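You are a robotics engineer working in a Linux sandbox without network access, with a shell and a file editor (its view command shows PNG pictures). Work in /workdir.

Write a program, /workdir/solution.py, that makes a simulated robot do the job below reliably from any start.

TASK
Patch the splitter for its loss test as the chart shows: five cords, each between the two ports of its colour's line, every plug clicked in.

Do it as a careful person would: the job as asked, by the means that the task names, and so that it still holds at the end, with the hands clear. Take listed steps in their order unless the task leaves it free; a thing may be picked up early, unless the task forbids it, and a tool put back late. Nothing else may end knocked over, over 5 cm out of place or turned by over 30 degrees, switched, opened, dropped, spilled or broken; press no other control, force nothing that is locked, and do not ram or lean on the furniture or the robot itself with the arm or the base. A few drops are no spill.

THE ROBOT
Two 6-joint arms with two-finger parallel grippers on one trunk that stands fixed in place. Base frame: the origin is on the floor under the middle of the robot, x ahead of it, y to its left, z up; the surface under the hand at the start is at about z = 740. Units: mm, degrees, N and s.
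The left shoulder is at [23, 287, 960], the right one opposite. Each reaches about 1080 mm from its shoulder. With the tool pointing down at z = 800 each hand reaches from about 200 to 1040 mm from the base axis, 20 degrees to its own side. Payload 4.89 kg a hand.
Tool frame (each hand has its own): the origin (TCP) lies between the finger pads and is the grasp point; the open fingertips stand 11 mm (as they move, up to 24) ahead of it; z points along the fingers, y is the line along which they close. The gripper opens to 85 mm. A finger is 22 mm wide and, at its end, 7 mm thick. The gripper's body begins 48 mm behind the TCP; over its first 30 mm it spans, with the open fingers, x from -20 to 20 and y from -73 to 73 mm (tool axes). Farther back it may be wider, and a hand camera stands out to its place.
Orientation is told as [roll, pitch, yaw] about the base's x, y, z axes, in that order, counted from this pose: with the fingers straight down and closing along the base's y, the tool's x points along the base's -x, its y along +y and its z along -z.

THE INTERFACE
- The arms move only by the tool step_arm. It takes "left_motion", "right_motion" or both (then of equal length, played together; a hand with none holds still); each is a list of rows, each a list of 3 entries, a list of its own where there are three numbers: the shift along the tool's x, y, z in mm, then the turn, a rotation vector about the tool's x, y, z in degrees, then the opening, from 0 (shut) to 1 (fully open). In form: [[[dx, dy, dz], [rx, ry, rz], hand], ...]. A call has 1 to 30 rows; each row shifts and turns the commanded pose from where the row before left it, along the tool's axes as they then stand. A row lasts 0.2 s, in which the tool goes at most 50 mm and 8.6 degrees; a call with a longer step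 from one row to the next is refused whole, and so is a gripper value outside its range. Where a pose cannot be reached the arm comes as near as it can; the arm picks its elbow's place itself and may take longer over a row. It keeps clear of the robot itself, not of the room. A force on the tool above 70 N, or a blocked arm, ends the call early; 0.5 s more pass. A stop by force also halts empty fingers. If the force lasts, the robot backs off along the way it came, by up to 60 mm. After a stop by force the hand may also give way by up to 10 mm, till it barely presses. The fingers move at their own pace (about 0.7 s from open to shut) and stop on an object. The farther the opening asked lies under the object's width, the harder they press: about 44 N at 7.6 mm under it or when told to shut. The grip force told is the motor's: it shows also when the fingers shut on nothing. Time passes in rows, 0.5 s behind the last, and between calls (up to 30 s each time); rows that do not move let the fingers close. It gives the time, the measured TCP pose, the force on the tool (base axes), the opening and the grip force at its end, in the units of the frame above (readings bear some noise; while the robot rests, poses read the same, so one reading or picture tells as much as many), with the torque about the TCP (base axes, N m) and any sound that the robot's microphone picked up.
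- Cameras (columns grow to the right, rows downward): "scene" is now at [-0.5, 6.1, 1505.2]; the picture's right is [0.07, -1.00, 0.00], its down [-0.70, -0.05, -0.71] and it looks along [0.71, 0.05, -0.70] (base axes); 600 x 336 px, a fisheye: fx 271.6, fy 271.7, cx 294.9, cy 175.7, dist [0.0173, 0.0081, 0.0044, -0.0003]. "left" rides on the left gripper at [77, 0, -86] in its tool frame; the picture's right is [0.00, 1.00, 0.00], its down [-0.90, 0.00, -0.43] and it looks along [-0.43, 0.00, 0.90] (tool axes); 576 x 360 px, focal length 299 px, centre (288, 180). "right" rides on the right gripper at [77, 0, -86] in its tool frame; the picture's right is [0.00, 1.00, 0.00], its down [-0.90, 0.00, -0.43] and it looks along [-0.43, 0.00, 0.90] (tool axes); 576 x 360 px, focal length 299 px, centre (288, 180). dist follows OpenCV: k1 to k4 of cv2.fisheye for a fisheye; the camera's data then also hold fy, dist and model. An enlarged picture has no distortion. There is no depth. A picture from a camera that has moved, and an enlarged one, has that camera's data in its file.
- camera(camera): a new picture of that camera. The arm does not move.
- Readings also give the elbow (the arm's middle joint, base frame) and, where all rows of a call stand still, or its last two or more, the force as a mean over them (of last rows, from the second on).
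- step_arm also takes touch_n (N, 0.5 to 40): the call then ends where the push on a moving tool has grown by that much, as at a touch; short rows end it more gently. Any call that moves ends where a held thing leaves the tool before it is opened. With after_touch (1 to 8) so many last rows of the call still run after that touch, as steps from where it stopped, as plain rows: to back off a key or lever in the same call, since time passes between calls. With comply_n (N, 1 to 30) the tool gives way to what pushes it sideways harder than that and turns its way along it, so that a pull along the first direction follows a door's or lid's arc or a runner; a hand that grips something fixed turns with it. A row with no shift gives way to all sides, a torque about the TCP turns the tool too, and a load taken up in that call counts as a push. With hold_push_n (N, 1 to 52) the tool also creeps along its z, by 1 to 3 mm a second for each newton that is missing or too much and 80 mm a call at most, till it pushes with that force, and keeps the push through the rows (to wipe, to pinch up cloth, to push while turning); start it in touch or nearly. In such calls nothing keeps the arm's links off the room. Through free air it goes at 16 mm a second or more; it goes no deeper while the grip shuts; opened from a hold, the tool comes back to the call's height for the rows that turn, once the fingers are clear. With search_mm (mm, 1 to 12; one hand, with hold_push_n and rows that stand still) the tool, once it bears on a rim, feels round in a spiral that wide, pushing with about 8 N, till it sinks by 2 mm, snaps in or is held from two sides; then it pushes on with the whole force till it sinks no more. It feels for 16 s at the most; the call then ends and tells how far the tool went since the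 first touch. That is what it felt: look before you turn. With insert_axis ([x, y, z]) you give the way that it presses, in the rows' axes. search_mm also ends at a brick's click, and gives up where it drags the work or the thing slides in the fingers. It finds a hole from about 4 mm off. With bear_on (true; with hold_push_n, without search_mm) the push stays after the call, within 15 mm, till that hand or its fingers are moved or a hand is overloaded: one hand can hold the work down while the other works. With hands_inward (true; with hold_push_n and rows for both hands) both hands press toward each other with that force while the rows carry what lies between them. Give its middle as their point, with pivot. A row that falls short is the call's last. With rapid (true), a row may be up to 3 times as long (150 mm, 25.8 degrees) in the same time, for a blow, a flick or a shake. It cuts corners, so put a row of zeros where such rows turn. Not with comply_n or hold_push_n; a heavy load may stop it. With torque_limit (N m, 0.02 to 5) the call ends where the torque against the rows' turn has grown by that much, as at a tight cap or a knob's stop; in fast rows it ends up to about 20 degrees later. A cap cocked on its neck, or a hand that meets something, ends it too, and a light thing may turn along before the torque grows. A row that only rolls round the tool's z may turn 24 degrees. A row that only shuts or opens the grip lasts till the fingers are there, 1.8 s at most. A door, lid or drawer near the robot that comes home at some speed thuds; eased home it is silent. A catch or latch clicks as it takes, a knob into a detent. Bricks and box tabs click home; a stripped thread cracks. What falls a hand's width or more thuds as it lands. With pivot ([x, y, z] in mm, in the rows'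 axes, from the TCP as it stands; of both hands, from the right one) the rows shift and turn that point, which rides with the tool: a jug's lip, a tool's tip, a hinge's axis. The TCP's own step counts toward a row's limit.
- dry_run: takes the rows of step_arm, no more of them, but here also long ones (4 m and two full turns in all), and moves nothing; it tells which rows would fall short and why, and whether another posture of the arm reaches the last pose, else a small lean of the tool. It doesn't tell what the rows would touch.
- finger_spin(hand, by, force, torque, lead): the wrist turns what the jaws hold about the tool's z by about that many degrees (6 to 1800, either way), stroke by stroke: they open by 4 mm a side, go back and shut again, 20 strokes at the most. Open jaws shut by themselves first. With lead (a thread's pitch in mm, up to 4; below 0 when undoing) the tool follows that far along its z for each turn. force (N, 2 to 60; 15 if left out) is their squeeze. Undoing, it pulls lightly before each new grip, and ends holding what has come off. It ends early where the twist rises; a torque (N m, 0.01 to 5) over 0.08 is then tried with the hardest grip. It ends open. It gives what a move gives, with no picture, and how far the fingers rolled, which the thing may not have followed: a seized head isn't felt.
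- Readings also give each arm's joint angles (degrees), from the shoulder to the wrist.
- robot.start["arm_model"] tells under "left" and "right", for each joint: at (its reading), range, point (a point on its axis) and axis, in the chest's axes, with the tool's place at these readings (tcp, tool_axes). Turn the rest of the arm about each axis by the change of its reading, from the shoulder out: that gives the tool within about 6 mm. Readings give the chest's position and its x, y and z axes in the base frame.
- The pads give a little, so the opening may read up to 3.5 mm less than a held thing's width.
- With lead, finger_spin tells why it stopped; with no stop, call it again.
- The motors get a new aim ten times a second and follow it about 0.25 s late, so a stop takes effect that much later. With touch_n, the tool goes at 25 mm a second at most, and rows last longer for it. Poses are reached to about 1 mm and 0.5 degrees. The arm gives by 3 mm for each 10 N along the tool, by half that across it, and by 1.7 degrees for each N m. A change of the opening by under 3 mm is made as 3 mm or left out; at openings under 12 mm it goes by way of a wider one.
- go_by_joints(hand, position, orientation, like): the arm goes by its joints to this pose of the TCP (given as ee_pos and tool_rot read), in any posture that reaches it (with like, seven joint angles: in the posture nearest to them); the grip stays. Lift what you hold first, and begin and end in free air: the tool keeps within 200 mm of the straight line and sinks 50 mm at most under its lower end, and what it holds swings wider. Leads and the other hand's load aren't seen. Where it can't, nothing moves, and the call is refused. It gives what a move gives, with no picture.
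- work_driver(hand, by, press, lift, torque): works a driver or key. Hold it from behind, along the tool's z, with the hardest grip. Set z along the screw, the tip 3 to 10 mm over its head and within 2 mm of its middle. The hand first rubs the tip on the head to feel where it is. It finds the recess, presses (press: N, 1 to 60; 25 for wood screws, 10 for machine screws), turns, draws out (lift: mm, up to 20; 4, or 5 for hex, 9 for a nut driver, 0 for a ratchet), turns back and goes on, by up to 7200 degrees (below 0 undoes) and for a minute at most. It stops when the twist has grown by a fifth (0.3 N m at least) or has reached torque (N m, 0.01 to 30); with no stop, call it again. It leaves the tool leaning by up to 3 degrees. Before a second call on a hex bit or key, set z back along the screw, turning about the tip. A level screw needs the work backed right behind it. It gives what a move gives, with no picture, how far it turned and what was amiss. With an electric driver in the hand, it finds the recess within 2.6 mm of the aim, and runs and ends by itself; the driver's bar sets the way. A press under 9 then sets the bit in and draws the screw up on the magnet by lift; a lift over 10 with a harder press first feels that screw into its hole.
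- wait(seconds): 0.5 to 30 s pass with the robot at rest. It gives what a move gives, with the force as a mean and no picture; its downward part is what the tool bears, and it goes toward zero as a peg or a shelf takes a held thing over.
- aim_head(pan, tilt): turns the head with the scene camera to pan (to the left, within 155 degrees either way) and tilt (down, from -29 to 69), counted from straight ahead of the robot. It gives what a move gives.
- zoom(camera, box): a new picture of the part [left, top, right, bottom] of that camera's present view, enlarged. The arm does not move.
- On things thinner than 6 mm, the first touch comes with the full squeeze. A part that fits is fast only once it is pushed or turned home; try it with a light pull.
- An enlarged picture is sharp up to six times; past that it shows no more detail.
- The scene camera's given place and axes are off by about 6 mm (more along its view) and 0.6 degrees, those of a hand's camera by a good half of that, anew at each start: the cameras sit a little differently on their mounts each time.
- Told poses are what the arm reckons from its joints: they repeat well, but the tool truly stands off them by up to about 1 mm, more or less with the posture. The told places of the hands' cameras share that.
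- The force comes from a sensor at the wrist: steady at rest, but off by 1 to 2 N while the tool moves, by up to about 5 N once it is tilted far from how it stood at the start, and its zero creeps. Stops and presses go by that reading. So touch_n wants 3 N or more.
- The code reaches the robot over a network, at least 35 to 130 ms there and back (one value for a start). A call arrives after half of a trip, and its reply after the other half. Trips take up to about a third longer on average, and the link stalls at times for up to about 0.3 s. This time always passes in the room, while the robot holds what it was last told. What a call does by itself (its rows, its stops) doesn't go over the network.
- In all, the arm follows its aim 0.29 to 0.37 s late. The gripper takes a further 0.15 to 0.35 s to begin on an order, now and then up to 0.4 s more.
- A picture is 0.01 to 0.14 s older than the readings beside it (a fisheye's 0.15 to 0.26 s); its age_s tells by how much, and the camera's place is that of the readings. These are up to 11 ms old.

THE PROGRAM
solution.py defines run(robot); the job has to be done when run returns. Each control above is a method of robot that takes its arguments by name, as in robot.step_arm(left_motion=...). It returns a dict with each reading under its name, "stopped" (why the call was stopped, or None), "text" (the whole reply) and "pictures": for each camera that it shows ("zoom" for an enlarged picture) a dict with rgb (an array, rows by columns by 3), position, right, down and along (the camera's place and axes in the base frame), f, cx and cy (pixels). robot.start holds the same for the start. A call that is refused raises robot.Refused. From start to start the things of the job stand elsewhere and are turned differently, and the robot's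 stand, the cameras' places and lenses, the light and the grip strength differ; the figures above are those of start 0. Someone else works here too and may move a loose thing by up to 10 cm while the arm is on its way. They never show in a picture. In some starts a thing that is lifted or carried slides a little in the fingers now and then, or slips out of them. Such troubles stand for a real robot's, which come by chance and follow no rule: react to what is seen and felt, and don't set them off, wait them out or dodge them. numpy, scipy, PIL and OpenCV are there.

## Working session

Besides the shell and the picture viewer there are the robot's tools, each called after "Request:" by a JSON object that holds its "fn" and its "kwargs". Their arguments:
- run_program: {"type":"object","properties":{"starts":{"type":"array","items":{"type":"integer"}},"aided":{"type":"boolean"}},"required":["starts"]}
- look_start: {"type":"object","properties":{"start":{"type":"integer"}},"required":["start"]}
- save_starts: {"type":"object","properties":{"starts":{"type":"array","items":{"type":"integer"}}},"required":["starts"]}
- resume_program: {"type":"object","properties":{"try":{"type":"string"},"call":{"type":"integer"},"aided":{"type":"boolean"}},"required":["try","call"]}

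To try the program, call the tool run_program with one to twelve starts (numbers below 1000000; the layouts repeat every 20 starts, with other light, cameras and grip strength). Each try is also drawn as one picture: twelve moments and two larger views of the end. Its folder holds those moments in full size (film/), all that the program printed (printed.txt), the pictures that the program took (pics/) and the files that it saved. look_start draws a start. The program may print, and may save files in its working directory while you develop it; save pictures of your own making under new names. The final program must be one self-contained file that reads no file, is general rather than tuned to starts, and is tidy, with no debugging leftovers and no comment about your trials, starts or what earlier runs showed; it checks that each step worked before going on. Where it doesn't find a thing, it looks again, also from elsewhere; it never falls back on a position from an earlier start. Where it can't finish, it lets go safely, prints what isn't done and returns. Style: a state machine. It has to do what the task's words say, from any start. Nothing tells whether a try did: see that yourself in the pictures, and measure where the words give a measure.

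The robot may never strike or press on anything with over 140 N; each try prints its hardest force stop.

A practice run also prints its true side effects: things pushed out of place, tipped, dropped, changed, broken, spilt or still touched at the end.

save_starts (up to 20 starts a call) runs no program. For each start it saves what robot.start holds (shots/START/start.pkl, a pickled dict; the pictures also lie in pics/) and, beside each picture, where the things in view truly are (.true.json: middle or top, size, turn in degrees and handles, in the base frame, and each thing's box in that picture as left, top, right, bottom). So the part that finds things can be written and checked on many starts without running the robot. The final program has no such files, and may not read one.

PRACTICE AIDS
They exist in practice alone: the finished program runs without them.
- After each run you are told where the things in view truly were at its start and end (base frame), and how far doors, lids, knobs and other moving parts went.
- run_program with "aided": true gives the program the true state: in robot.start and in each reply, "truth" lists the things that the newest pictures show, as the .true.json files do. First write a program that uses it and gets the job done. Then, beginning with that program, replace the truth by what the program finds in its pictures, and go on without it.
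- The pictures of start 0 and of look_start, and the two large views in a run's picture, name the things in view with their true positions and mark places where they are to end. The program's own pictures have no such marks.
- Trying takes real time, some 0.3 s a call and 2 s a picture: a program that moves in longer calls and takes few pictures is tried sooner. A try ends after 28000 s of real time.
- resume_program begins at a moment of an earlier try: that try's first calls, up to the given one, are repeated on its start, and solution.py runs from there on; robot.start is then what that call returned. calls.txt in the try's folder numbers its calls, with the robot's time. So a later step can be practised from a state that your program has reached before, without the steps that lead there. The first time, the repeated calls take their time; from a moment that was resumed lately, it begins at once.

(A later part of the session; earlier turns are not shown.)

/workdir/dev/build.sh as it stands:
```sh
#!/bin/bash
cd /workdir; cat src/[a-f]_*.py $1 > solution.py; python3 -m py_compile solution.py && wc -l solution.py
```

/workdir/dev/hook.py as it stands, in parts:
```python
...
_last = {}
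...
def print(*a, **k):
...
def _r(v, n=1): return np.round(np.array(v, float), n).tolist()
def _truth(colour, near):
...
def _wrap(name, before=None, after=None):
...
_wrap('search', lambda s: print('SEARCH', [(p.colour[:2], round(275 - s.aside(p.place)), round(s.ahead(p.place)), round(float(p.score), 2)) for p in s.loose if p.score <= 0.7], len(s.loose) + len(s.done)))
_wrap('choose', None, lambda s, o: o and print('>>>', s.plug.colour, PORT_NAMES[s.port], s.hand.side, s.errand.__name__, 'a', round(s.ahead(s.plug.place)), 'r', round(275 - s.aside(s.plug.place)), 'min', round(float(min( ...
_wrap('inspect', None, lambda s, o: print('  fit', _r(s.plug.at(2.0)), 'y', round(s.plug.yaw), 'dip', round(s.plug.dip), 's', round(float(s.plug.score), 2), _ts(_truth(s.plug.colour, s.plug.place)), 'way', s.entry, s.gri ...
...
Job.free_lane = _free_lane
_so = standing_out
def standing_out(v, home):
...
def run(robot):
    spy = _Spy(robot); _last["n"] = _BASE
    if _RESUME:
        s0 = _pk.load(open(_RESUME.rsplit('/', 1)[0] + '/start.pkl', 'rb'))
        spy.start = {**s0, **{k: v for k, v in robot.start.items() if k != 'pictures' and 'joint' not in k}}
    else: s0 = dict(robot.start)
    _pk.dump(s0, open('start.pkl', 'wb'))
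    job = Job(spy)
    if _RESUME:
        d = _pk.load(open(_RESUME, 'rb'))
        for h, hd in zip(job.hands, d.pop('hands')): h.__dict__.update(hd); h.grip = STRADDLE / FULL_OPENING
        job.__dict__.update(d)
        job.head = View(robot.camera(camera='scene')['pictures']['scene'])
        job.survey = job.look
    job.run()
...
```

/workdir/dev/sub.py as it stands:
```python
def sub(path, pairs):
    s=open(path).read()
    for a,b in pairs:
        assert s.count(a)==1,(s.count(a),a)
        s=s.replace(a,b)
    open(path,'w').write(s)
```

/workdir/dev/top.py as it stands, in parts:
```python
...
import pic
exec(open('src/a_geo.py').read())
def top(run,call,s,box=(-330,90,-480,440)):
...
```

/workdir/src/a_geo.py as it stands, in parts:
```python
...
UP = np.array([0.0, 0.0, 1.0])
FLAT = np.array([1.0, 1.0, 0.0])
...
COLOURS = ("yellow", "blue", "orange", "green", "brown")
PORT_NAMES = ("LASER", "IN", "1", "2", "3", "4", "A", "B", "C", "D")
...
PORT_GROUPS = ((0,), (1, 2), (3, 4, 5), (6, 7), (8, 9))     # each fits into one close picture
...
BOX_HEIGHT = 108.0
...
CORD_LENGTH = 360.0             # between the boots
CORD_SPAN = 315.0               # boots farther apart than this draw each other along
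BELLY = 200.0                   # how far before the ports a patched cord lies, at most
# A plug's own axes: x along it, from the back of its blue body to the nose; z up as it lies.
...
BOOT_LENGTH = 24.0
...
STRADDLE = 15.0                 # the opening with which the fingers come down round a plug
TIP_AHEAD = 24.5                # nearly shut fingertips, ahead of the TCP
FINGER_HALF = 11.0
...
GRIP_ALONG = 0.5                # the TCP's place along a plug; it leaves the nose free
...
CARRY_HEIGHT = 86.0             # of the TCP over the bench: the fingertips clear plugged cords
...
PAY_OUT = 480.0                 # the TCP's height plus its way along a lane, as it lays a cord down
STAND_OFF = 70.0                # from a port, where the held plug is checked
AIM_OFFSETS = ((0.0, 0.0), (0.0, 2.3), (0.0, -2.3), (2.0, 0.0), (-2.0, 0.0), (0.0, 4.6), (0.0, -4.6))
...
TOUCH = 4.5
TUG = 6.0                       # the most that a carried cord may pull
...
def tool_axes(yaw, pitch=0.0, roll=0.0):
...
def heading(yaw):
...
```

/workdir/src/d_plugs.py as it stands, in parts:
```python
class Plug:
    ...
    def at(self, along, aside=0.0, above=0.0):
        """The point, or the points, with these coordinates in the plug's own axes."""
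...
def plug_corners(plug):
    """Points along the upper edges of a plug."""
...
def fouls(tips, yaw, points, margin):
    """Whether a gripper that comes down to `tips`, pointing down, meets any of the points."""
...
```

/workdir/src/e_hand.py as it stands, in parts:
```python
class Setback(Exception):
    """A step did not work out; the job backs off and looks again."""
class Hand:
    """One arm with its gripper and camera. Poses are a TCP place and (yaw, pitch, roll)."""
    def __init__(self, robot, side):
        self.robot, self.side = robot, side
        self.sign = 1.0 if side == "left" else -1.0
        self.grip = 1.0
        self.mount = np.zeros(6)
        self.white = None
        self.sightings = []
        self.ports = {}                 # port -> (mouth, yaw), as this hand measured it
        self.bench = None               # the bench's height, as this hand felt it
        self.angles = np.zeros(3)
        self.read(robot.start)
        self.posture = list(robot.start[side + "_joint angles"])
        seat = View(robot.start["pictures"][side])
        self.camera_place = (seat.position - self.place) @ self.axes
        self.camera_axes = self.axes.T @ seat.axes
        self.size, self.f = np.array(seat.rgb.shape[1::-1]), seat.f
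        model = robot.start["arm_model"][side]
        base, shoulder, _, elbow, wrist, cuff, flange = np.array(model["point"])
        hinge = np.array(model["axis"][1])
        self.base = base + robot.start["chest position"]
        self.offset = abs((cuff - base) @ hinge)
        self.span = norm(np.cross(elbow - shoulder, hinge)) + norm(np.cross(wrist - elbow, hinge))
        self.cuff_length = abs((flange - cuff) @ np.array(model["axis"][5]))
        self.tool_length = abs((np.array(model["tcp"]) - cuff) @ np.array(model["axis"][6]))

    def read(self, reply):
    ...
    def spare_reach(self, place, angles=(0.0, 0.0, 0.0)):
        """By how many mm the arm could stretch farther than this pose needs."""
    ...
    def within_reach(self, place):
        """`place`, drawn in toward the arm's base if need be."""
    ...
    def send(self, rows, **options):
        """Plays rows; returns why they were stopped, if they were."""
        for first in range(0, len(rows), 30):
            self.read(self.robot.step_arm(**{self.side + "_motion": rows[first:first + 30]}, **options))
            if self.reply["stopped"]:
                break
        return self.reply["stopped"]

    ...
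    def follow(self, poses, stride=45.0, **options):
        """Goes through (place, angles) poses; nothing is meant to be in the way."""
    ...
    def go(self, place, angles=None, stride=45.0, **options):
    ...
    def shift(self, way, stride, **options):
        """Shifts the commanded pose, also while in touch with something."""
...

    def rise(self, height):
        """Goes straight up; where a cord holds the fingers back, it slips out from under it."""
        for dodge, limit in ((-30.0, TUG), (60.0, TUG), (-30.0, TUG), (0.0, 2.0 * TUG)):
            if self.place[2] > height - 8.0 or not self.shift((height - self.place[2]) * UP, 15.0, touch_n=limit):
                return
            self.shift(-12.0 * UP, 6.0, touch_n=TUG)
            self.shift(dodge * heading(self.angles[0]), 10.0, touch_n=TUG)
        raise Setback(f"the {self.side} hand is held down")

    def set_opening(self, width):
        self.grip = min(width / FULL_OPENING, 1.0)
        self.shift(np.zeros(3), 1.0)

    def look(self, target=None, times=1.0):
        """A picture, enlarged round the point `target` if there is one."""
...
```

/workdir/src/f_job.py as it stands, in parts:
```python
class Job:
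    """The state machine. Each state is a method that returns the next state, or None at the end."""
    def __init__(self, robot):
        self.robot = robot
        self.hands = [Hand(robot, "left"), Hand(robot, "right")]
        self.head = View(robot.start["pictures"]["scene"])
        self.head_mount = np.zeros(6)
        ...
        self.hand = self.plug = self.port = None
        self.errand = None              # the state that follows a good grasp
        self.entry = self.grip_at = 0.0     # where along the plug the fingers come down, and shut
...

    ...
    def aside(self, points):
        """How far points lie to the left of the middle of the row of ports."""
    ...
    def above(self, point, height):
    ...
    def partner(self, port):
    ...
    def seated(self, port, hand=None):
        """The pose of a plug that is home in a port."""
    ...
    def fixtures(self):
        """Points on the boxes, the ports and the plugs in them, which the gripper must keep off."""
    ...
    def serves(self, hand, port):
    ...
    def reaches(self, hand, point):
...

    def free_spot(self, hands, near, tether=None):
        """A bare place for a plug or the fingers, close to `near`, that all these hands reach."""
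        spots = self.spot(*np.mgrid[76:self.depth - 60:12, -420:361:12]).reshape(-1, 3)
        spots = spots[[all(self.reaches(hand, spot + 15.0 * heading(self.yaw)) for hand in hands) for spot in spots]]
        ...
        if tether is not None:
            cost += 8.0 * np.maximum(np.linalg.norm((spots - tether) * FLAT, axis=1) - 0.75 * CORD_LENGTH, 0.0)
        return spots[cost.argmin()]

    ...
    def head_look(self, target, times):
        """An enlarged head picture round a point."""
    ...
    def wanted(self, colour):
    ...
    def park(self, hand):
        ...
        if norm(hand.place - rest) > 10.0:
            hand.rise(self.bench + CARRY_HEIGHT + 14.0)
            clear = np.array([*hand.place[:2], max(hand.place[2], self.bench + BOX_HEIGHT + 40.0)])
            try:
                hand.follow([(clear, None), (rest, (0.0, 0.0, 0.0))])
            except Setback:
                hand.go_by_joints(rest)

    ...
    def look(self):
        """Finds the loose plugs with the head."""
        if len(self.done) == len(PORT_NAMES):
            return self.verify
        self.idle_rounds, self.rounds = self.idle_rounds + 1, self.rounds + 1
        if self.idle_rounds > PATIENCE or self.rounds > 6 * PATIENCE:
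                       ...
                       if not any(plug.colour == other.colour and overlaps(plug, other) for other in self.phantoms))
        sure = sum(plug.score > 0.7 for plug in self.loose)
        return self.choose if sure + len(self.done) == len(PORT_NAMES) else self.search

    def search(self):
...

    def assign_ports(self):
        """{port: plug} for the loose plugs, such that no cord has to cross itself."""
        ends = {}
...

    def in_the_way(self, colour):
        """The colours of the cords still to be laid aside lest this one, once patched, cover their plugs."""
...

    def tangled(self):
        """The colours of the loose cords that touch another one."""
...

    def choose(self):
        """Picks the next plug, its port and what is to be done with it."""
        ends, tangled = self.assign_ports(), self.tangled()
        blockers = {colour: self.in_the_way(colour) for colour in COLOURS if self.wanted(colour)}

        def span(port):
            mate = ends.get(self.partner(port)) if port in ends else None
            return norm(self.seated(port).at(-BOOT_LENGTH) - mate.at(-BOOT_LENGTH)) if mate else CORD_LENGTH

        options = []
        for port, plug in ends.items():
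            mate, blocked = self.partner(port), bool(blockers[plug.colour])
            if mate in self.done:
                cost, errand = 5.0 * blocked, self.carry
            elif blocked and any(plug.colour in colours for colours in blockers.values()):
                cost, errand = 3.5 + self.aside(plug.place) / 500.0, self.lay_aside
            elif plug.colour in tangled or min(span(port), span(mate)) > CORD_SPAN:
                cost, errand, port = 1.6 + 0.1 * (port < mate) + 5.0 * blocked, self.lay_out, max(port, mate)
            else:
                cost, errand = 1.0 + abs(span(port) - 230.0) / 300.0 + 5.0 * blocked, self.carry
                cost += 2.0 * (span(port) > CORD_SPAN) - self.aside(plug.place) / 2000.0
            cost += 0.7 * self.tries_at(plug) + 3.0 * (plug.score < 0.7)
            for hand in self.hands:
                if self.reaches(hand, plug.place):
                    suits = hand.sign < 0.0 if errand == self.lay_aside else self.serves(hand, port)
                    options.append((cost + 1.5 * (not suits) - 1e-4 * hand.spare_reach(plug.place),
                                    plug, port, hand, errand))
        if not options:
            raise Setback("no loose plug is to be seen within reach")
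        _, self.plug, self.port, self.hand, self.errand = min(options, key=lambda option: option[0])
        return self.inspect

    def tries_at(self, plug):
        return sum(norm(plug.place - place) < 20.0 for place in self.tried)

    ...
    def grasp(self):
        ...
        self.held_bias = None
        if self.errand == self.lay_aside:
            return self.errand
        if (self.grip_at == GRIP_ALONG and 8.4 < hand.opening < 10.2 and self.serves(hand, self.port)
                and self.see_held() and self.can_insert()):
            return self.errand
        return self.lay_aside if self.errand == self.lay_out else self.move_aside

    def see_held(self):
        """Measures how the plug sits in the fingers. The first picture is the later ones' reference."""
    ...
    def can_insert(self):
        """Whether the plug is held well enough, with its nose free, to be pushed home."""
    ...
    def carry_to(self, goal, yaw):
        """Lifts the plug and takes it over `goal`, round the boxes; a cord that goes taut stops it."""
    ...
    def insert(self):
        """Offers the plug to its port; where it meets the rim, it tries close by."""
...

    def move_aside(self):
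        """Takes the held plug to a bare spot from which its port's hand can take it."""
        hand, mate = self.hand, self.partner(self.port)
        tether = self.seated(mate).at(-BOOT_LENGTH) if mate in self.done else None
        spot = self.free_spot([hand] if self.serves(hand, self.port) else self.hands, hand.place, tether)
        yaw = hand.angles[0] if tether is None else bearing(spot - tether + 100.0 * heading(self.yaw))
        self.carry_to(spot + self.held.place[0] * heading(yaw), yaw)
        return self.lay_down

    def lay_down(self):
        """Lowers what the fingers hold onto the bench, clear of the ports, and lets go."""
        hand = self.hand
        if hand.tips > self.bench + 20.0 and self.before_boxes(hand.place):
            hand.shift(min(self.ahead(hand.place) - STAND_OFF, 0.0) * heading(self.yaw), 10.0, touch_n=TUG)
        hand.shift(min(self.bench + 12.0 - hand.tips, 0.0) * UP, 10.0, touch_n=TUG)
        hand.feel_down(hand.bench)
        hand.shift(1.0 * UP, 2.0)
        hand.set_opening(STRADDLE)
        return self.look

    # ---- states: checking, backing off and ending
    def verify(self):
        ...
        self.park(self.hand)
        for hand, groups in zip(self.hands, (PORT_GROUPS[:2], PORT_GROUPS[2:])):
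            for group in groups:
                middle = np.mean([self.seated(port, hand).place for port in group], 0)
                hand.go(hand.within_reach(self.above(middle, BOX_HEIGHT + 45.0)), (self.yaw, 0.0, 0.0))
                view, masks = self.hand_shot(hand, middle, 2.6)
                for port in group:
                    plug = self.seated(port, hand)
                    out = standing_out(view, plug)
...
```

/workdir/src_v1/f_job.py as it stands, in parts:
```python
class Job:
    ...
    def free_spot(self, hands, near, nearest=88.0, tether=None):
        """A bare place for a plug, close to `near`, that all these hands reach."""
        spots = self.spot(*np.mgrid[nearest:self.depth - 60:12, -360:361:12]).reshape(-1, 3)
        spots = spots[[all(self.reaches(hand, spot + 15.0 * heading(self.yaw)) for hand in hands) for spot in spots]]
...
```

View /workdir/v/a.png

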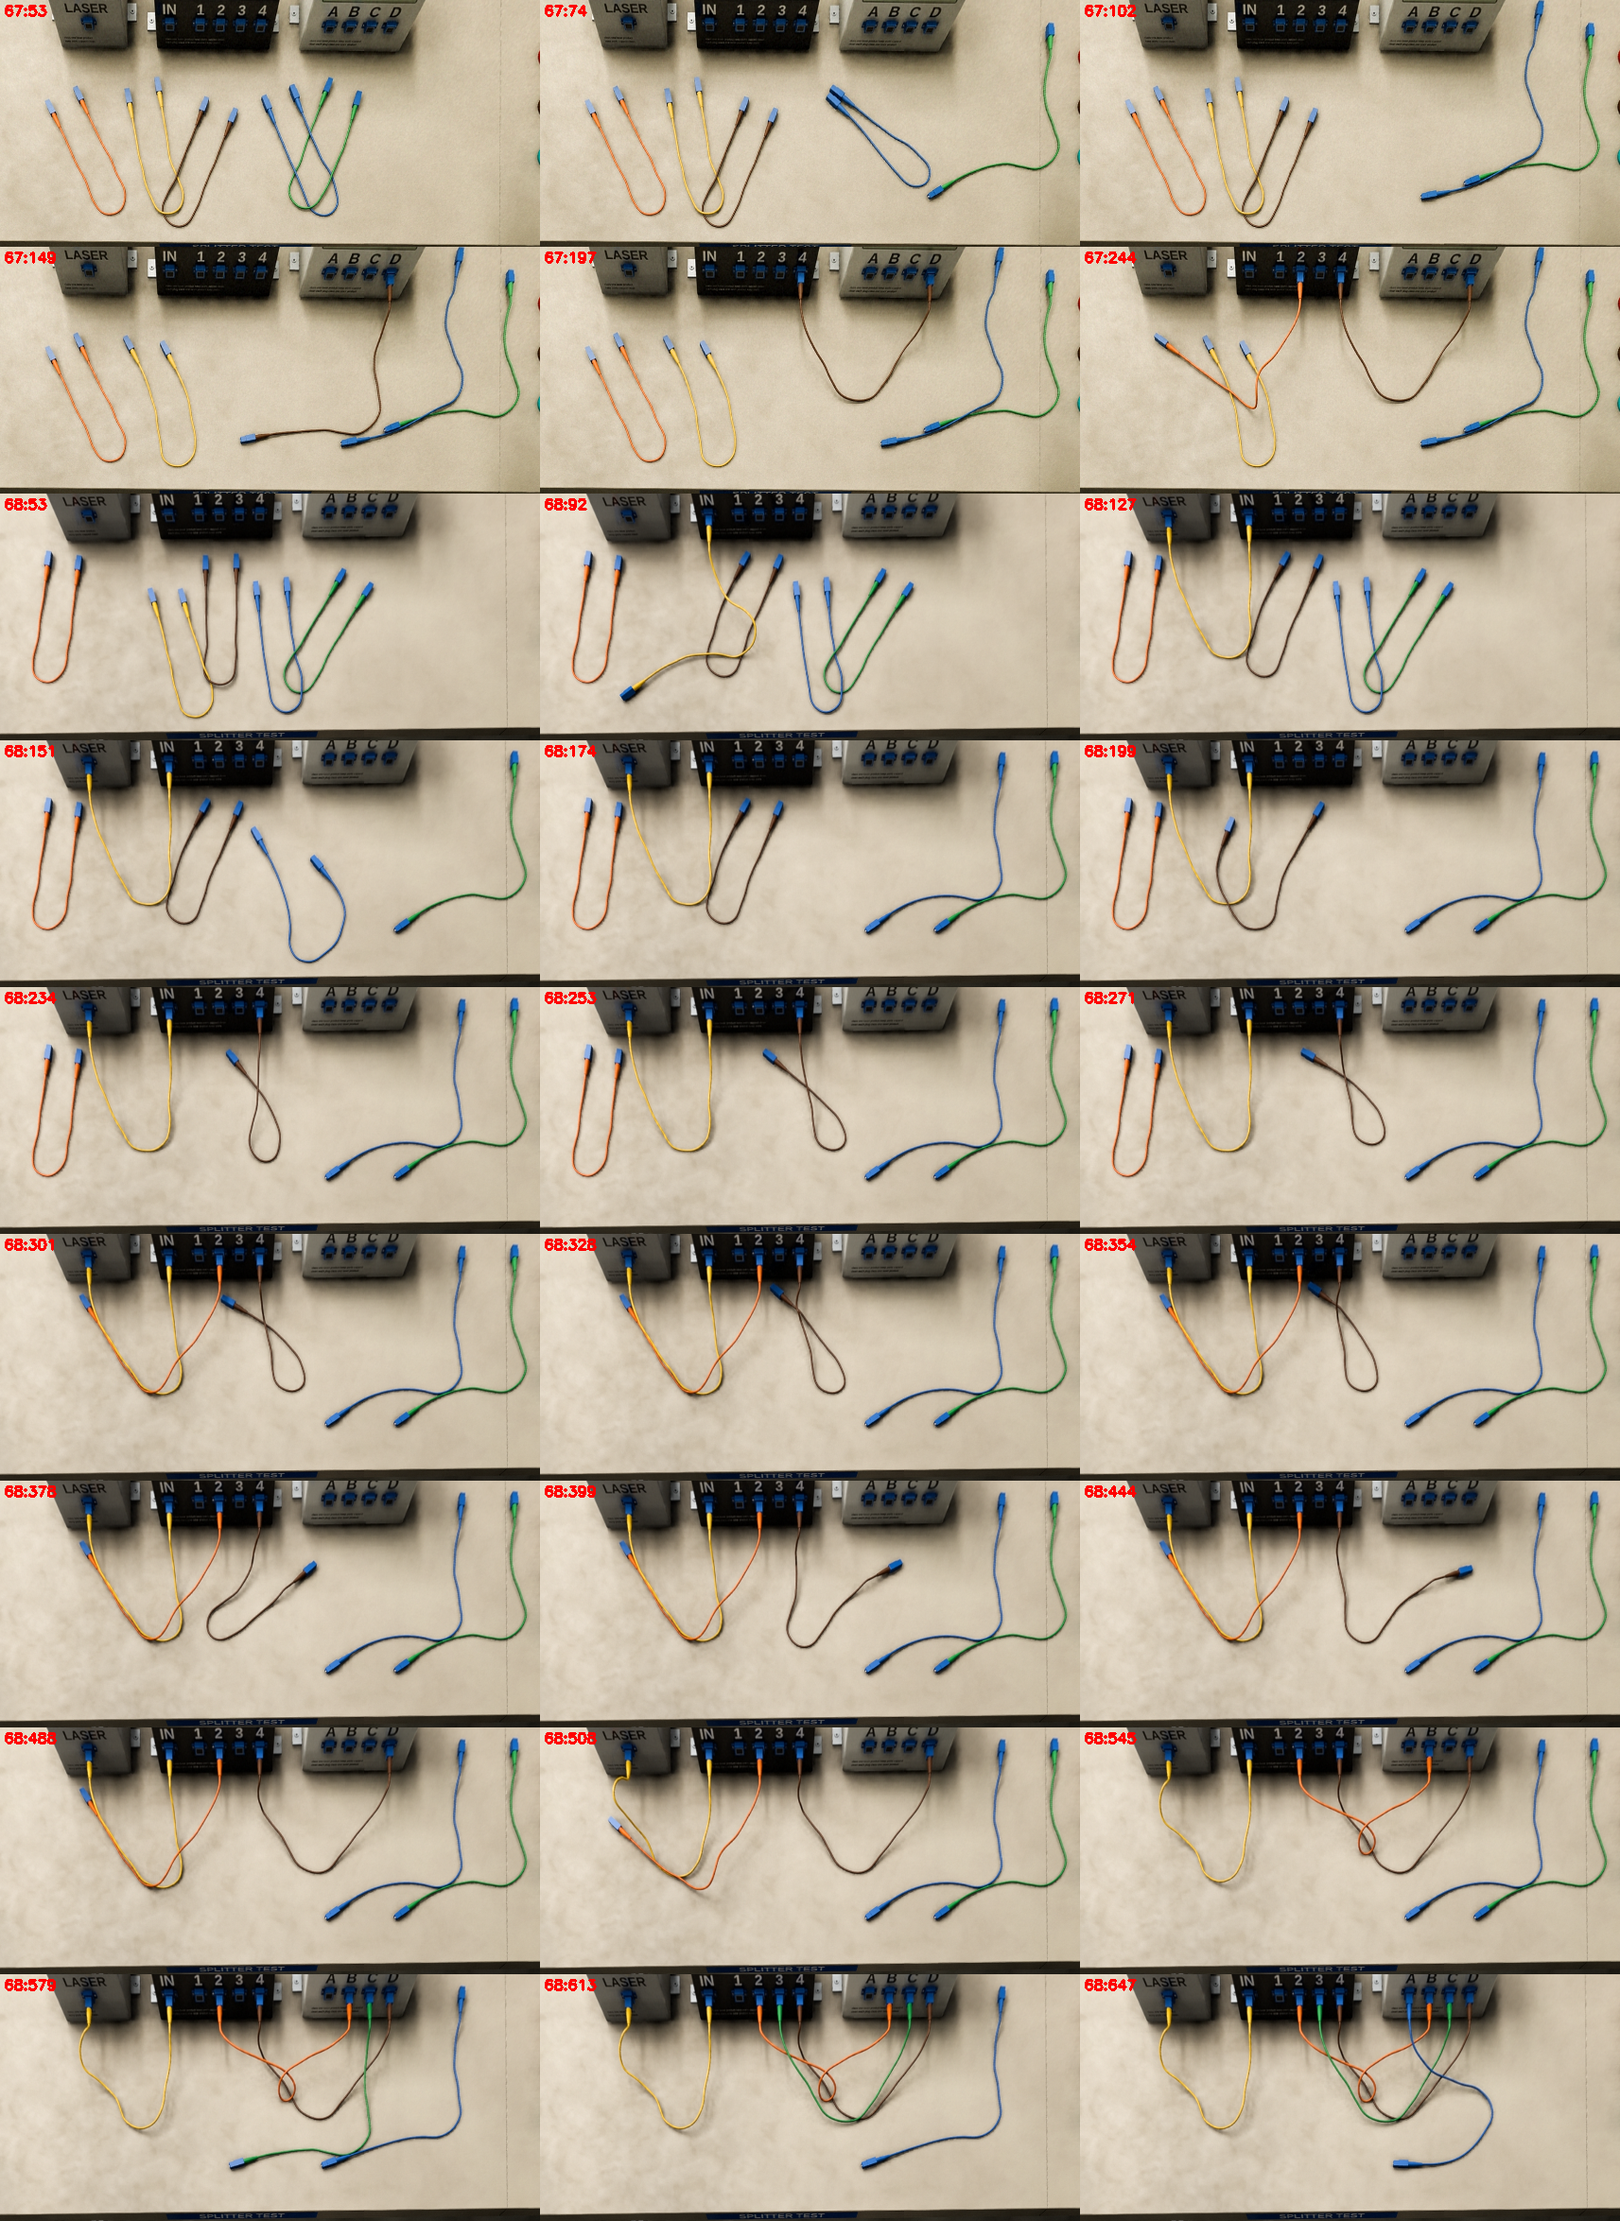

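```bash
cd /workdir && cat > /tmp/e.py <<'E'
import sys,re; sys.path.insert(0,'dev')
from sub import sub
s=open('src/f_job.py').read()
def between(a,b,new):
    global s
    i=s.index(a); j=s.index(b,i); s=s[:i]+new+s[j:]
between('    def assign_ports','    def in_the_way','')
between('    def tangled','    def tries_at','''    def choose(self):
        """Picks the next plug, its port and what is to be done with it.

        A cord that is begun is finished first. The others follow from right to left, each after those
        that are in its way; one of these that cannot be patched yet itself is laid aside.
        """
        queue = sorted({plug.colour for plug in self.loose}, key=lambda colour: -max(self.chart[colour]))
        options = []
        for plug in self.loose:
            due = plug.colour in (self.in_the_way(queue[0]) or queue[:1])
            if self.wanted(plug.colour) == 1:
                cost, errand = 0.0, self.carry
            elif self.in_the_way(plug.colour):
                cost, errand = 2.0 if due else 6.0, self.lay_aside
            else:
                cost, errand = 2.0 if due else 4.0, self.lay_out
            port = max(set(self.chart[plug.colour]) - self.done)
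            others = [plug_corners(other) for other in self.loose if other is not plug]
            cramped = fouls(self.above(plug.place, 1.0), plug.yaw, np.vstack([self.fixtures(), *others]), 2.0)
            cost += self.aside(plug.place) / 1000.0 + 0.5 * cramped + 0.7 * self.tries_at(plug) + 3.0 * (plug.score < 0.7)
            for hand in self.hands:
                if self.reaches(hand, plug.place):
                    suits = hand.sign < 0.0 if errand == self.lay_aside else self.serves(hand, port)
                    options.append((cost + 1.5 * (not suits) - 1e-4 * hand.spare_reach(plug.place),
                                    plug, port, hand, errand))
        if not options:
            raise Setback("no loose plug is to be seen within reach")
        _, self.plug, self.port, self.hand, self.errand = min(options, key=lambda option: option[0])
        return self.inspect

''')
between('    def lay_down','    def lay_down','''    def tip_over(self):
        """Lets go of a plug that lay on its side with the hand leaning so far that it falls flat."""
        hand, mate = self.hand, self.partner(self.port)
        tether = self.seated(mate).at(-BOOT_LENGTH) if mate in self.done else None
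        spot = self.free_spot([hand], self.spot(160.0, self.aside(hand.place)), tether, 140.0)
        self.carry_to(spot, self.yaw)
        self.lean = -self.lean
        angles = (hand.angles[0], 0.0, self.lean * hand.sign)
        fingers = tool_axes(*angles)[:, 2]
        hand.go(self.above(spot, 32.0) - TIP_AHEAD * fingers, angles, 10.0, touch_n=2.0 * TUG)
        hand.shift(-22.0 * UP, 2.0, touch_n=TOUCH)
        hand.shift(4.0 * UP, 2.0)
        hand.set_opening(STRADDLE)
        hand.shift(-30.0 * fingers * FLAT + 6.0 * UP, 30.0)
        hand.go(self.above(hand.place, CARRY_HEIGHT), (angles[0], 0.0, 0.0), 15.0, touch_n=2.0 * TUG)
        return self.look

''')
open('src/f_job.py','w').write(s)
sub('src/f_job.py',[
('def free_spot(self, hands, near, tether=None):','def free_spot(self, hands, near, tether=None, nearest=76.0):'),
('np.mgrid[76:self.depth','np.mgrid[nearest:self.depth'),
('''        self.errand = None ''','''        self.lean = -LEAN               # with which a plug was last tipped over
        self.errand = None '''),
('''        if self.errand == self.lay_aside:
            return self.errand
        if (self.grip_at == GRIP_ALONG and 8.4 < hand.opening < 10.2 and self.serves(hand, self.port)
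                and self.see_held() and self.can_insert()):
            return self.errand
''','''        if self.errand == self.lay_aside:
            return self.errand
        if self.grip_at == GRIP_ALONG and 7.4 < hand.opening < 8.7:
            return self.tip_over
        if (self.grip_at == GRIP_ALONG and 8.7 <= hand.opening < 10.2 and self.serves(hand, self.port)
                and self.see_held() and self.can_insert()):
            return self.errand
'''),
('''            hand.rise(self.bench + CARRY_HEIGHT + 14.0)
            clear = np.array([*hand.place[:2], max(hand.place[2], self.bench + BOX_HEIGHT + 40.0)])
            try:
                hand.follow([(clear, None), (rest, (0.0, 0.0, 0.0))])
''','''            if hand.place[2] < self.bench + BOX_HEIGHT:
                hand.rise(hand.within_reach(self.above(hand.place, BOX_HEIGHT + 30.0)))
                hand.rise(hand.within_reach(self.above(hand.place, 240.0)))
            try:
                hand.go(rest, (0.0, 0.0, 0.0))
'''),
('''        if len(self.done) == len(PORT_NAMES):
            return self.verify
        self.idle''','''        if len(self.done) == len(PORT_NAMES) or any(hand.popped for hand in self.hands):
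            return self.verify
        self.idle'''),
('''        for hand, groups in zip(self.hands, (PORT_GROUPS[:2], PORT_GROUPS[2:])):
''','''        for hand, groups in zip(self.hands, (PORT_GROUPS[:2], PORT_GROUPS[2:])):
            hand.popped = False
'''),
('''                for port in group:
                    plug = self.seated(port, hand)''','''                for port in self.done.intersection(group):
                    plug = self.seated(port, hand)'''),
])
s=open('src/e_hand.py').read()
between('    def rise','    def set_opening','''    def rise(self, place):
        """Goes up to `place`; where a cord holds the fingers back, it slips out from under it."""
        for dodge, limit in ((-30.0, TUG), (60.0, TUG), (-30.0, TUG), (0.0, 2.0 * TUG)):
            if not self.shift(place - self.place, 15.0, touch_n=limit):
                return
            self.shift(-15.0 * UP, 6.0, touch_n=TUG)
            self.shift(dodge * heading(self.angles[0]), 10.0, touch_n=TUG)
        raise Setback(f"the {self.side} hand is held down")

''')
open('src/e_hand.py','w').write(s)
sub('src/e_hand.py',[
('''            if self.reply["stopped"]:
                break''','''            self.popped = self.popped or "heard: pop" in self.reply["text"]
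            if self.reply["stopped"]:
                break'''),
('''        self.angles = np.zeros(3)
''','''        self.popped = False             # whether a plug was heard to come out
        self.angles = np.zeros(3)
'''),
])
sub('src/a_geo.py',[
('''CORD_SPAN = 315.0               # boots farther apart than this draw each other along
''',''),
('''STAND_OFF = 70.0 ''','''LEAN = 58.0                     # degrees, by which a plug on its side is tipped over
STAND_OFF = 70.0 '''),
])
sub('dev/hook.py',[(", 'tangled', ','.join(c[:2] for c in s.tangled())",""),
("_so = standing_out","""_fp = fit_plug
_fits = []
def fit_plug(shots, guess, *a, **k):
    out = _fp(shots, guess, *a, **k)
    _fits.append(dict(n=_last['n'], views=[(v.rgb.astype(np.uint8), v.f, v.centre, v.position, v.axes) for v, m in shots], guess=(guess.colour, guess.place, guess.axes), truth=_truth(guess.colour, guess.place), bench=_last['J'].hand.bench, white=_last['J'].hand.white, ports=_last['J'].ports))
    _pk.dump(_fits, open('fits.pkl', 'wb'))
    return out
_wrap('tip_over', None, lambda s, o: print('  TIP', _last['n'], s.lean, o and o.__name__))
_so = standing_out"""),
("    job = Job(spy)\n","    job = _last['J'] = Job(spy)\n")])
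E
python3 /tmp/e.py
cat > dev/exp3.py <<'E'

# experiment: tip the rolled plug over, with snaps
def _snap(self, name, target, times=4.0):
    v = self.head_look(target, times)
    cv2.imwrite(f'x_{_last["n"]:03d}_{name}.png', v.rgb[..., ::-1].astype(np.uint8))
_sop = Hand.set_opening
def _set(h, w):
    lean = abs(h.angles[2]) > 30
    if lean: print('  lean', _r(h.place), _r(h.angles), 'tips', _r(h.place[2] + TIP_AHEAD * h.axes[2, 2] - h.bench), h.reply[h.side + '_joint angles']); _snap(_last['J'], 'lean', h.place)
    _sop(h, w)
    if lean: cv2.imwrite(f'x_{_last["n"]:03d}_open.png', h.look(h.place + 20 * h.axes[:, 2], 2.0).rgb[..., ::-1].astype(np.uint8))
Hand.set_opening = _set
_cnt = [0]
_ch = Job.choose
def _choose(self):
    _cnt[0] += 1
    return self.finish if _cnt[0] > 3 else _ch(self)
Job.choose = _choose
Job.search = lambda self: self.choose
_RESUME = '/workdir/runs/019_start67/state_0244.pkl'; _BASE = 244
E
cat dev/hook.py dev/exp3.py > /tmp/h.py; dev/build.sh /tmp/h.py; grep -m3 SEARCH runs/019_start67/log.txt | cut -c150-420
```

```text
1722 solution.py
 1.0), ('orange', [617.0, 172.0], 25, 0.99), ('orange', [596.0, 218.0], 25, 0.99), ('yellow', [633.0, 42.0], 10, 0.98), ('yellow', [615.0, 91.0], 10, 0.98), ('green', [732.0, -550.0], 0, 0.93), ('green', [493.0, -364.0], 105, 0.46)]
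 1.0), ('orange', [617.0, 172.0], 25, 0.99), ('yellow', [607.0, 27.0], 25, 0.99), ('orange', [596.0, 218.0], 25, 0.98), ('green', [732.0, -550.0], 0, 0.93)]
1.0), ('yellow', [615.0, 88.0], 25, 0.99), ('orange', [596.0, 218.0], 25, 0.98), ('green', [732.0, -550.0], 0, 0.92)]
```

Request:
{"fn": "resume_program", "kwargs": {"try": "019_start67", "call": 244, "aided": true}}

```text
start 67: the program ran to its end; ended at 643 s after 81 calls; force stops 0; side effects: none; picture: runs/020_start67/film.png
truly, at the start (base frame, mm): yellow test cord middle [506.0, 41.0, 743.0]; yellow cord plug middle [609.0, 90.0, 744.0], turned -79.0 degrees; yellow cord plug middle [629.0, 41.0, 744.0], turned -80.0 degrees; blue test cord middle [505.0, -214.0, 743.0]; blue cord plug middle [602.0, -145.0, 744.0], turned -67.0 degrees; blue cord plug middle [620.0, -191.0, 745.0], turned -69.0 degrees; orange test cord middle [500.0, 145.0, 742.0]; orange cord plug middle [591.0, 217.0, 744.0], turned -64.0 degrees; orange cord plug middle [613.0, 171.0, 744.0], turned -64.0 degrees; green test cord middle [514.0, -227.0, 743.0]; green cord plug middle [632.0, -239.0, 744.0], turned -111.0 degrees; green cord plug middle [610.0, -290.0, 744.0], turned -105.0 degrees; brown test cord middle [483.0, -13.0, 743.0]; brown cord plug middle [598.0, -31.0, 744.0], turned -111.0 degrees; brown cord plug middle [579.0, -79.0, 744.0], turned -112.0 degrees; teal sample bobbin middle [530.0, -625.0, 758.0], turned -180.0 degrees
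truly, at the end (base frame, mm): yellow test cord middle [498.0, 20.0, 742.0]; yellow cord plug middle [610.0, 87.0, 744.0], turned -62.0 degrees; yellow cord plug middle [602.0, 25.0, 744.0], turned -62.0 degrees; blue test cord middle [577.0, -428.0, 743.0]; blue cord plug middle [462.0, -291.0, 744.0], turned 12.0 degrees; blue cord plug middle [764.0, -464.0, 744.0], turned -99.0 degrees; orange test cord middle [535.0, 4.0, 765.0]; orange cord plug middle [682.0, -58.0, 788.0], turned -90.0 degrees; orange cord plug middle [535.0, 124.0, 745.0], turned -73.0 degrees; green test cord middle [563.0, -514.0, 743.0]; green cord plug middle [489.0, -364.0, 744.0], turned 22.0 degrees; green cord plug middle [727.0, -551.0, 747.0], turned -94.0 degrees; brown test cord middle [588.0, -226.0, 760.0]; brown cord plug middle [682.0, -122.0, 788.0], turned -90.0 degrees; brown cord plug middle [682.0, -328.0, 788.0], turned -90.0 degrees; teal sample bobbin middle [530.0, -625.0, 758.0], turned -180.0 degrees
Not done: yellow plug into LASER, yellow plug into IN, blue plug into 1, green plug into 3, blue plug into A, orange plug into B, green plug into C
```

```bash
cd /workdir && cut -c1-200 runs/020_start67/log.txt; python3 dev/m.py v/a.png 3 0.8 runs/020_start67/x_*.png
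```

```text
--- call 244 t None
>>> orange B right carry a 75 r -12 min 0.9
  fit [619.1, 163.5, 744.1] y 54 dip 0 s 0.69 T [618.0, 161.0, 745.0] y-154 t90 [740.0, 749.0] way 0.5 0.5
  grasp 259 tips 0.9 op 8.0 tip_over
  TIP 261 58.0 None
Setback: the right hand did not get to [533. 185. 785.]: None
  laid 267 [538.0, 178.0, 767.0]
--- call 267 t 529.1
>>> orange B right carry a 159 r -26 min 0.91
  fit [534.3, 178.1, 744.1] y 82 dip 0 s 0.83 T [534.0, 175.0, 745.0] y82 t90 [740.0, 751.0] way 0.5 0.5
  grasp 282 tips 0.8 op 8.0 tip_over
  lean [461.1, 108.3, 766.8] [-0.1, 0.0, 58.0] tips 13.5 [23.8, 51.5, 0.0, 116.7, 201.2, 39.2, 39.9]
  TIP 291 -58.0 look
--- call 291 t 578.0
>>> orange B right carry a 230 r 23 min 0.91
  fit [463.8, 128.2, 744.1] y 35 dip 0 s 0.72 T [462.0, 126.0, 745.0] y-144 t90 [740.0, 750.0] way 0.5 0.5
  grasp 307 tips 0.8 op 8.0 tip_over
  lean [532.9, 146.7, 770.6] [0.3, -0.1, -53.2] tips 15.6 [49.6, 84.4, 0.0, 7.7, 46.8, 121.5, 62.8]
  TIP 316 58.0 look
--- call 316 t 626.6
Not done: yellow plug into LASER, yellow plug into IN, blue plug into 1, green plug into 3, blue plug into A, orange plug into B, green plug into C
```

View /workdir/v/a.png

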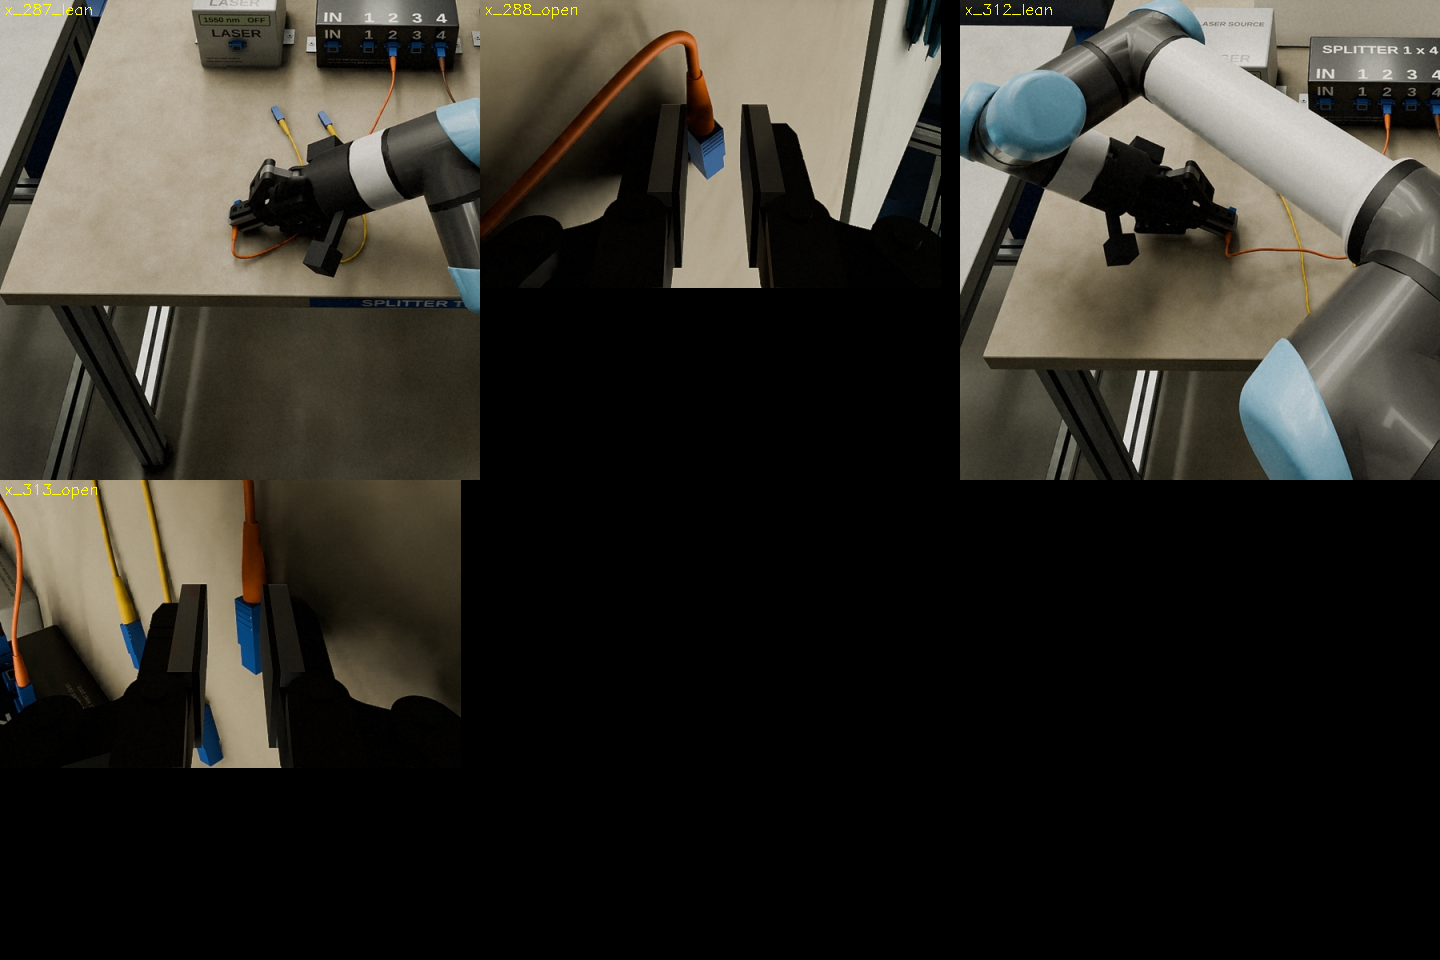

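```bash
cd /workdir && cat > /tmp/e.py <<'E'
import sys,re; sys.path.insert(0,'dev')
from sub import sub
s=open('src/f_job.py').read()
def between(a,b,new):
    global s
    i=s.index(a); j=s.index(b,i); s=s[:i]+new+s[j:]
between('    def move_aside','    def lay_down','''    def move_aside(self):
        """Takes the held plug to a bare spot; a cord that is plugged at its other end is drawn out straight."""
        hand, mate = self.hand, self.partner(self.port)
        hands = [hand] if self.serves(hand, self.port) else self.hands
        if mate in self.done:
            tail = self.seated(mate).at(-BOOT_LENGTH)
            side = math.copysign(250.0, hand.angles[0] - self.yaw)
            spot = self.free_spot(hands, self.spot(self.depth - 75.0, self.aside(tail) + side), tail)
            yaw = self.yaw + math.copysign(125.0, self.aside(spot) - self.aside(tail))
        else:
            spot, yaw = self.free_spot(hands, hand.place), hand.angles[0]
        self.carry_to(spot + self.held.place[0] * heading(yaw), yaw)
        return self.lay_down

''')
open('src/f_job.py','w').write(s)
sub('src/f_job.py',[
('def free_spot(self, hands, near, tether=None, nearest=76.0):','def free_spot(self, hands, near, tether=None):'),
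('np.mgrid[nearest:self.depth','np.mgrid[76:self.depth'),
('- 0.75 * CORD_LENGTH, 0.0)','- 0.92 * CORD_LENGTH, 0.0)'),
('''        self.lean = -LEAN               # with which a plug was last tipped over
''',''),
('''        if self.grip_at == GRIP_ALONG and 7.4 < hand.opening < 8.7:
            return self.tip_over
        if (self.grip_at == GRIP_ALONG and 8.7 <= hand.opening < 10.2 and''','''        if (self.grip_at == GRIP_ALONG and ON_SIDE < hand.opening < 10.2 and'''),
('''        hand.shift(1.0 * UP, 2.0)
        hand.set_opening(STRADDLE)
        return self.look
''','''        hand.shift((1.0 if hand.opening > ON_SIDE else 6.0) * UP, 2.0)       # a twisted cord needs room to turn
        hand.set_opening(STRADDLE)
        return self.look
'''),
])
sub('src/a_geo.py',[('''LEAN = 58.0                     # degrees, by which a plug on its side is tipped over
''',''),
('''TIP_AHEAD = 24.5 ''','''ON_SIDE = 8.7                   # a narrower grip is on a plug that lies on its side, or on its boot or cord
TIP_AHEAD = 24.5 ''')])
sub('dev/hook.py',[("_wrap('tip_over', None, lambda s, o: print('  TIP', _last['n'], s.lean, o and o.__name__))\n","")])
E
python3 /tmp/e.py
cat > dev/exp3.py <<'E'
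_RESUME = '/workdir/runs/019_start67/state_0244.pkl'; _BASE = 244
E
cat dev/hook.py dev/exp3.py > /tmp/h.py; dev/build.sh /tmp/h.py
```

```text
1687 solution.py
```

Request:
{"fn": "resume_program", "kwargs": {"try": "019_start67", "call": 244, "aided": true}}

```text
start 67: the program ran to its end; ended at 1284 s after 388 calls; force stops 0; side effects: none; picture: runs/021_start67/film.png
truly, at the start (base frame, mm): yellow test cord middle [506.0, 41.0, 743.0]; yellow cord plug middle [609.0, 90.0, 744.0], turned -79.0 degrees; yellow cord plug middle [629.0, 41.0, 744.0], turned -80.0 degrees; blue test cord middle [505.0, -214.0, 743.0]; blue cord plug middle [602.0, -145.0, 744.0], turned -67.0 degrees; blue cord plug middle [620.0, -191.0, 745.0], turned -69.0 degrees; orange test cord middle [500.0, 145.0, 742.0]; orange cord plug middle [591.0, 217.0, 744.0], turned -64.0 degrees; orange cord plug middle [613.0, 171.0, 744.0], turned -64.0 degrees; green test cord middle [514.0, -227.0, 743.0]; green cord plug middle [632.0, -239.0, 744.0], turned -111.0 degrees; green cord plug middle [610.0, -290.0, 744.0], turned -105.0 degrees; brown test cord middle [483.0, -13.0, 743.0]; brown cord plug middle [598.0, -31.0, 744.0], turned -111.0 degrees; brown cord plug middle [579.0, -79.0, 744.0], turned -112.0 degrees; teal sample bobbin middle [530.0, -625.0, 758.0], turned -180.0 degrees
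truly, at the end (base frame, mm): yellow test cord middle [574.0, 82.0, 761.0]; yellow cord plug middle [682.0, 150.0, 788.0], turned -90.0 degrees; yellow cord plug middle [682.0, 22.0, 788.0], turned -90.0 degrees; blue test cord middle [581.0, -136.0, 766.0]; blue cord plug middle [682.0, -232.0, 788.0], turned -90.0 degrees; orange test cord middle [617.0, -166.0, 776.0]; orange cord plug middle [682.0, -58.0, 788.0], turned -90.0 degrees; orange cord plug middle [682.0, -264.0, 788.0], turned 90.0 degrees; green test cord middle [585.0, -194.0, 763.0]; green cord plug middle [682.0, -296.0, 787.0], turned -90.0 degrees; brown test cord middle [588.0, -225.0, 759.0]; brown cord plug middle [682.0, -122.0, 788.0], turned -90.0 degrees; brown cord plug middle [682.0, -328.0, 788.0], turned -90.0 degrees; teal sample bobbin middle [530.0, -625.0, 758.0], turned -180.0 degrees; folded blue t-shirt middle [456.0, 659.0, 788.0], turned -90.0 degrees; brown sample bobbin middle [615.0, -625.0, 758.0], turned -180.0 degrees
Done: all five cords are patched.
```

```bash
cd /workdir && python3 dev/brief.py runs/021_start67 | grep -v "^ *held" | cut -c1-150 | head -60
```

```text
===== runs/021_start67
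244
    SEARCH [] 9
    >>> orange B right carry a 75 r -12 min 0.71
    fit [619.2, 163.4, 744.1] y 54 dip 0 s 0.7 T [618.0, 161.0, 745.0] y-154 t90 [740.0, 749.0] way 0.5 0.5
    grasp 272 tips 0.8 op 8.0 move_aside
    laid 278 [454.0, 188.0, 772.0]
278
    SEARCH [] 9
    >>> orange B right carry a 231 r -41 min 0.77
    fit [462.6, 192.5, 744.3] y 119 dip -5 s 0.94 T [463.0, 190.0, 744.0] y-61 t93 [739.0, 750.0] way 0.5 0.5
    grasp 307 tips 0.8 op 9.2 move_aside
    laid 313 [481.0, 241.0, 767.0]
313
    SEARCH [] 9
    >>> orange B right carry a 212 r -87 min 0.72
    fit [482.1, 239.3, 745.0] y 116 dip -5 s 0.94 T [483.0, 237.0, 744.0] y-64 t93 [739.0, 750.0] way 0.5 0.5
    grasp 342 tips 1.1 op 9.2 carry
    press 361 True -1.2/-1 -0.5/2 1.3/4 1.6/8 3.2/12 5.3/13 7.3/13* 8.3/15 8.4/21 8.4/4 off [-0.2, 0.8] F [-4.0, -0.0, 3.0]
    The orange plug is in B.
363
    SEARCH [] 9
    >>> green C right lay_out a -36 r 703 min 0.71
    fit [728.2, -550.3, 747.6] y -4 dip 8 s 0.96 T [727.0, -551.0, 747.0] y-4 t82 [739.0, 754.0] way 0.5 0.5
    grasp 392 tips 1.0 op 9.2 lay_out
    lane 392 r 206 -> 446
    press 412 True -1.4/0 -0.3/3 0.6/5 2.2/9 2.7/14 3.7/18 6.2/14 7.9/15* 8.0/20 8.1/5 off [0.2, 0.3] F [-4.0, -0.0, 0.0]
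    The green plug is in C.
414 green 3 r carry a230 r244 y103    pk11 
450 blue A r lay_out a-67 r614 y-8   r202->382 pk11 
489
    >>> blue 1 right carry a 238 r 223 min 0.99
    fit [455.1, -68.6, 744.1] y 119 dip 0 s 0.9 T [456.0, -71.0, 745.0] y99 t90 [740.0, 749.0] way 0.5 0.5
    grasp 506 tips 0.7 op 8.0 move_aside
    laid 512 [501.0, -52.0, 772.0]
512 blue 1 r carry a188 r194 y100    pk12 
545 yellow IN l lay_out a90 r125 y28   r-111->129 pk14 
582 yellow LASER l carry a230 r-79 y94    pk16 
614
    0.7; 0.1; -0.5; -0.1; -0.2; -0.2; -0.4; 0.6; 0.2; -0.5;Done: all five cords are patched.
```

```bash
cd /workdir; grep -A4 "call 278" runs/021_start67/log.txt | cut -c1-150; python3 - <<'E'
import sys; sys.path.insert(0,'dev')
from sub import sub
sub('src/f_job.py',[('''        sure = sum(plug.score > 0.7 for plug in self.loose)
        return self.choose if sure + len(self.done) == len(PORT_NAMES) else self.search
''','''        sure = [plug.colour for plug in self.loose if plug.score > 0.7]
        enough = all(sure.count(colour) >= min(self.wanted(colour), 2 - (colour in self.parked)) for colour in COLOURS)
        return self.choose if enough else self.search
''')])
E
dev/build.sh dev/hook.py
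```

```text
--- call 278 t 543.4
SEARCH [] 9
>>> orange B right carry a 231 r -41 min 0.77
  fit [462.6, 192.5, 744.3] y 119 dip -5 s 0.94 T [463.0, 190.0, 744.0] y-61 t93 [739.0, 750.0] way 0.5 0.5
  held 307 True [35.2, -2.1, 25.0] p 6.7 T [3.0, 0.9, 21.6] t93
1687 solution.py
```

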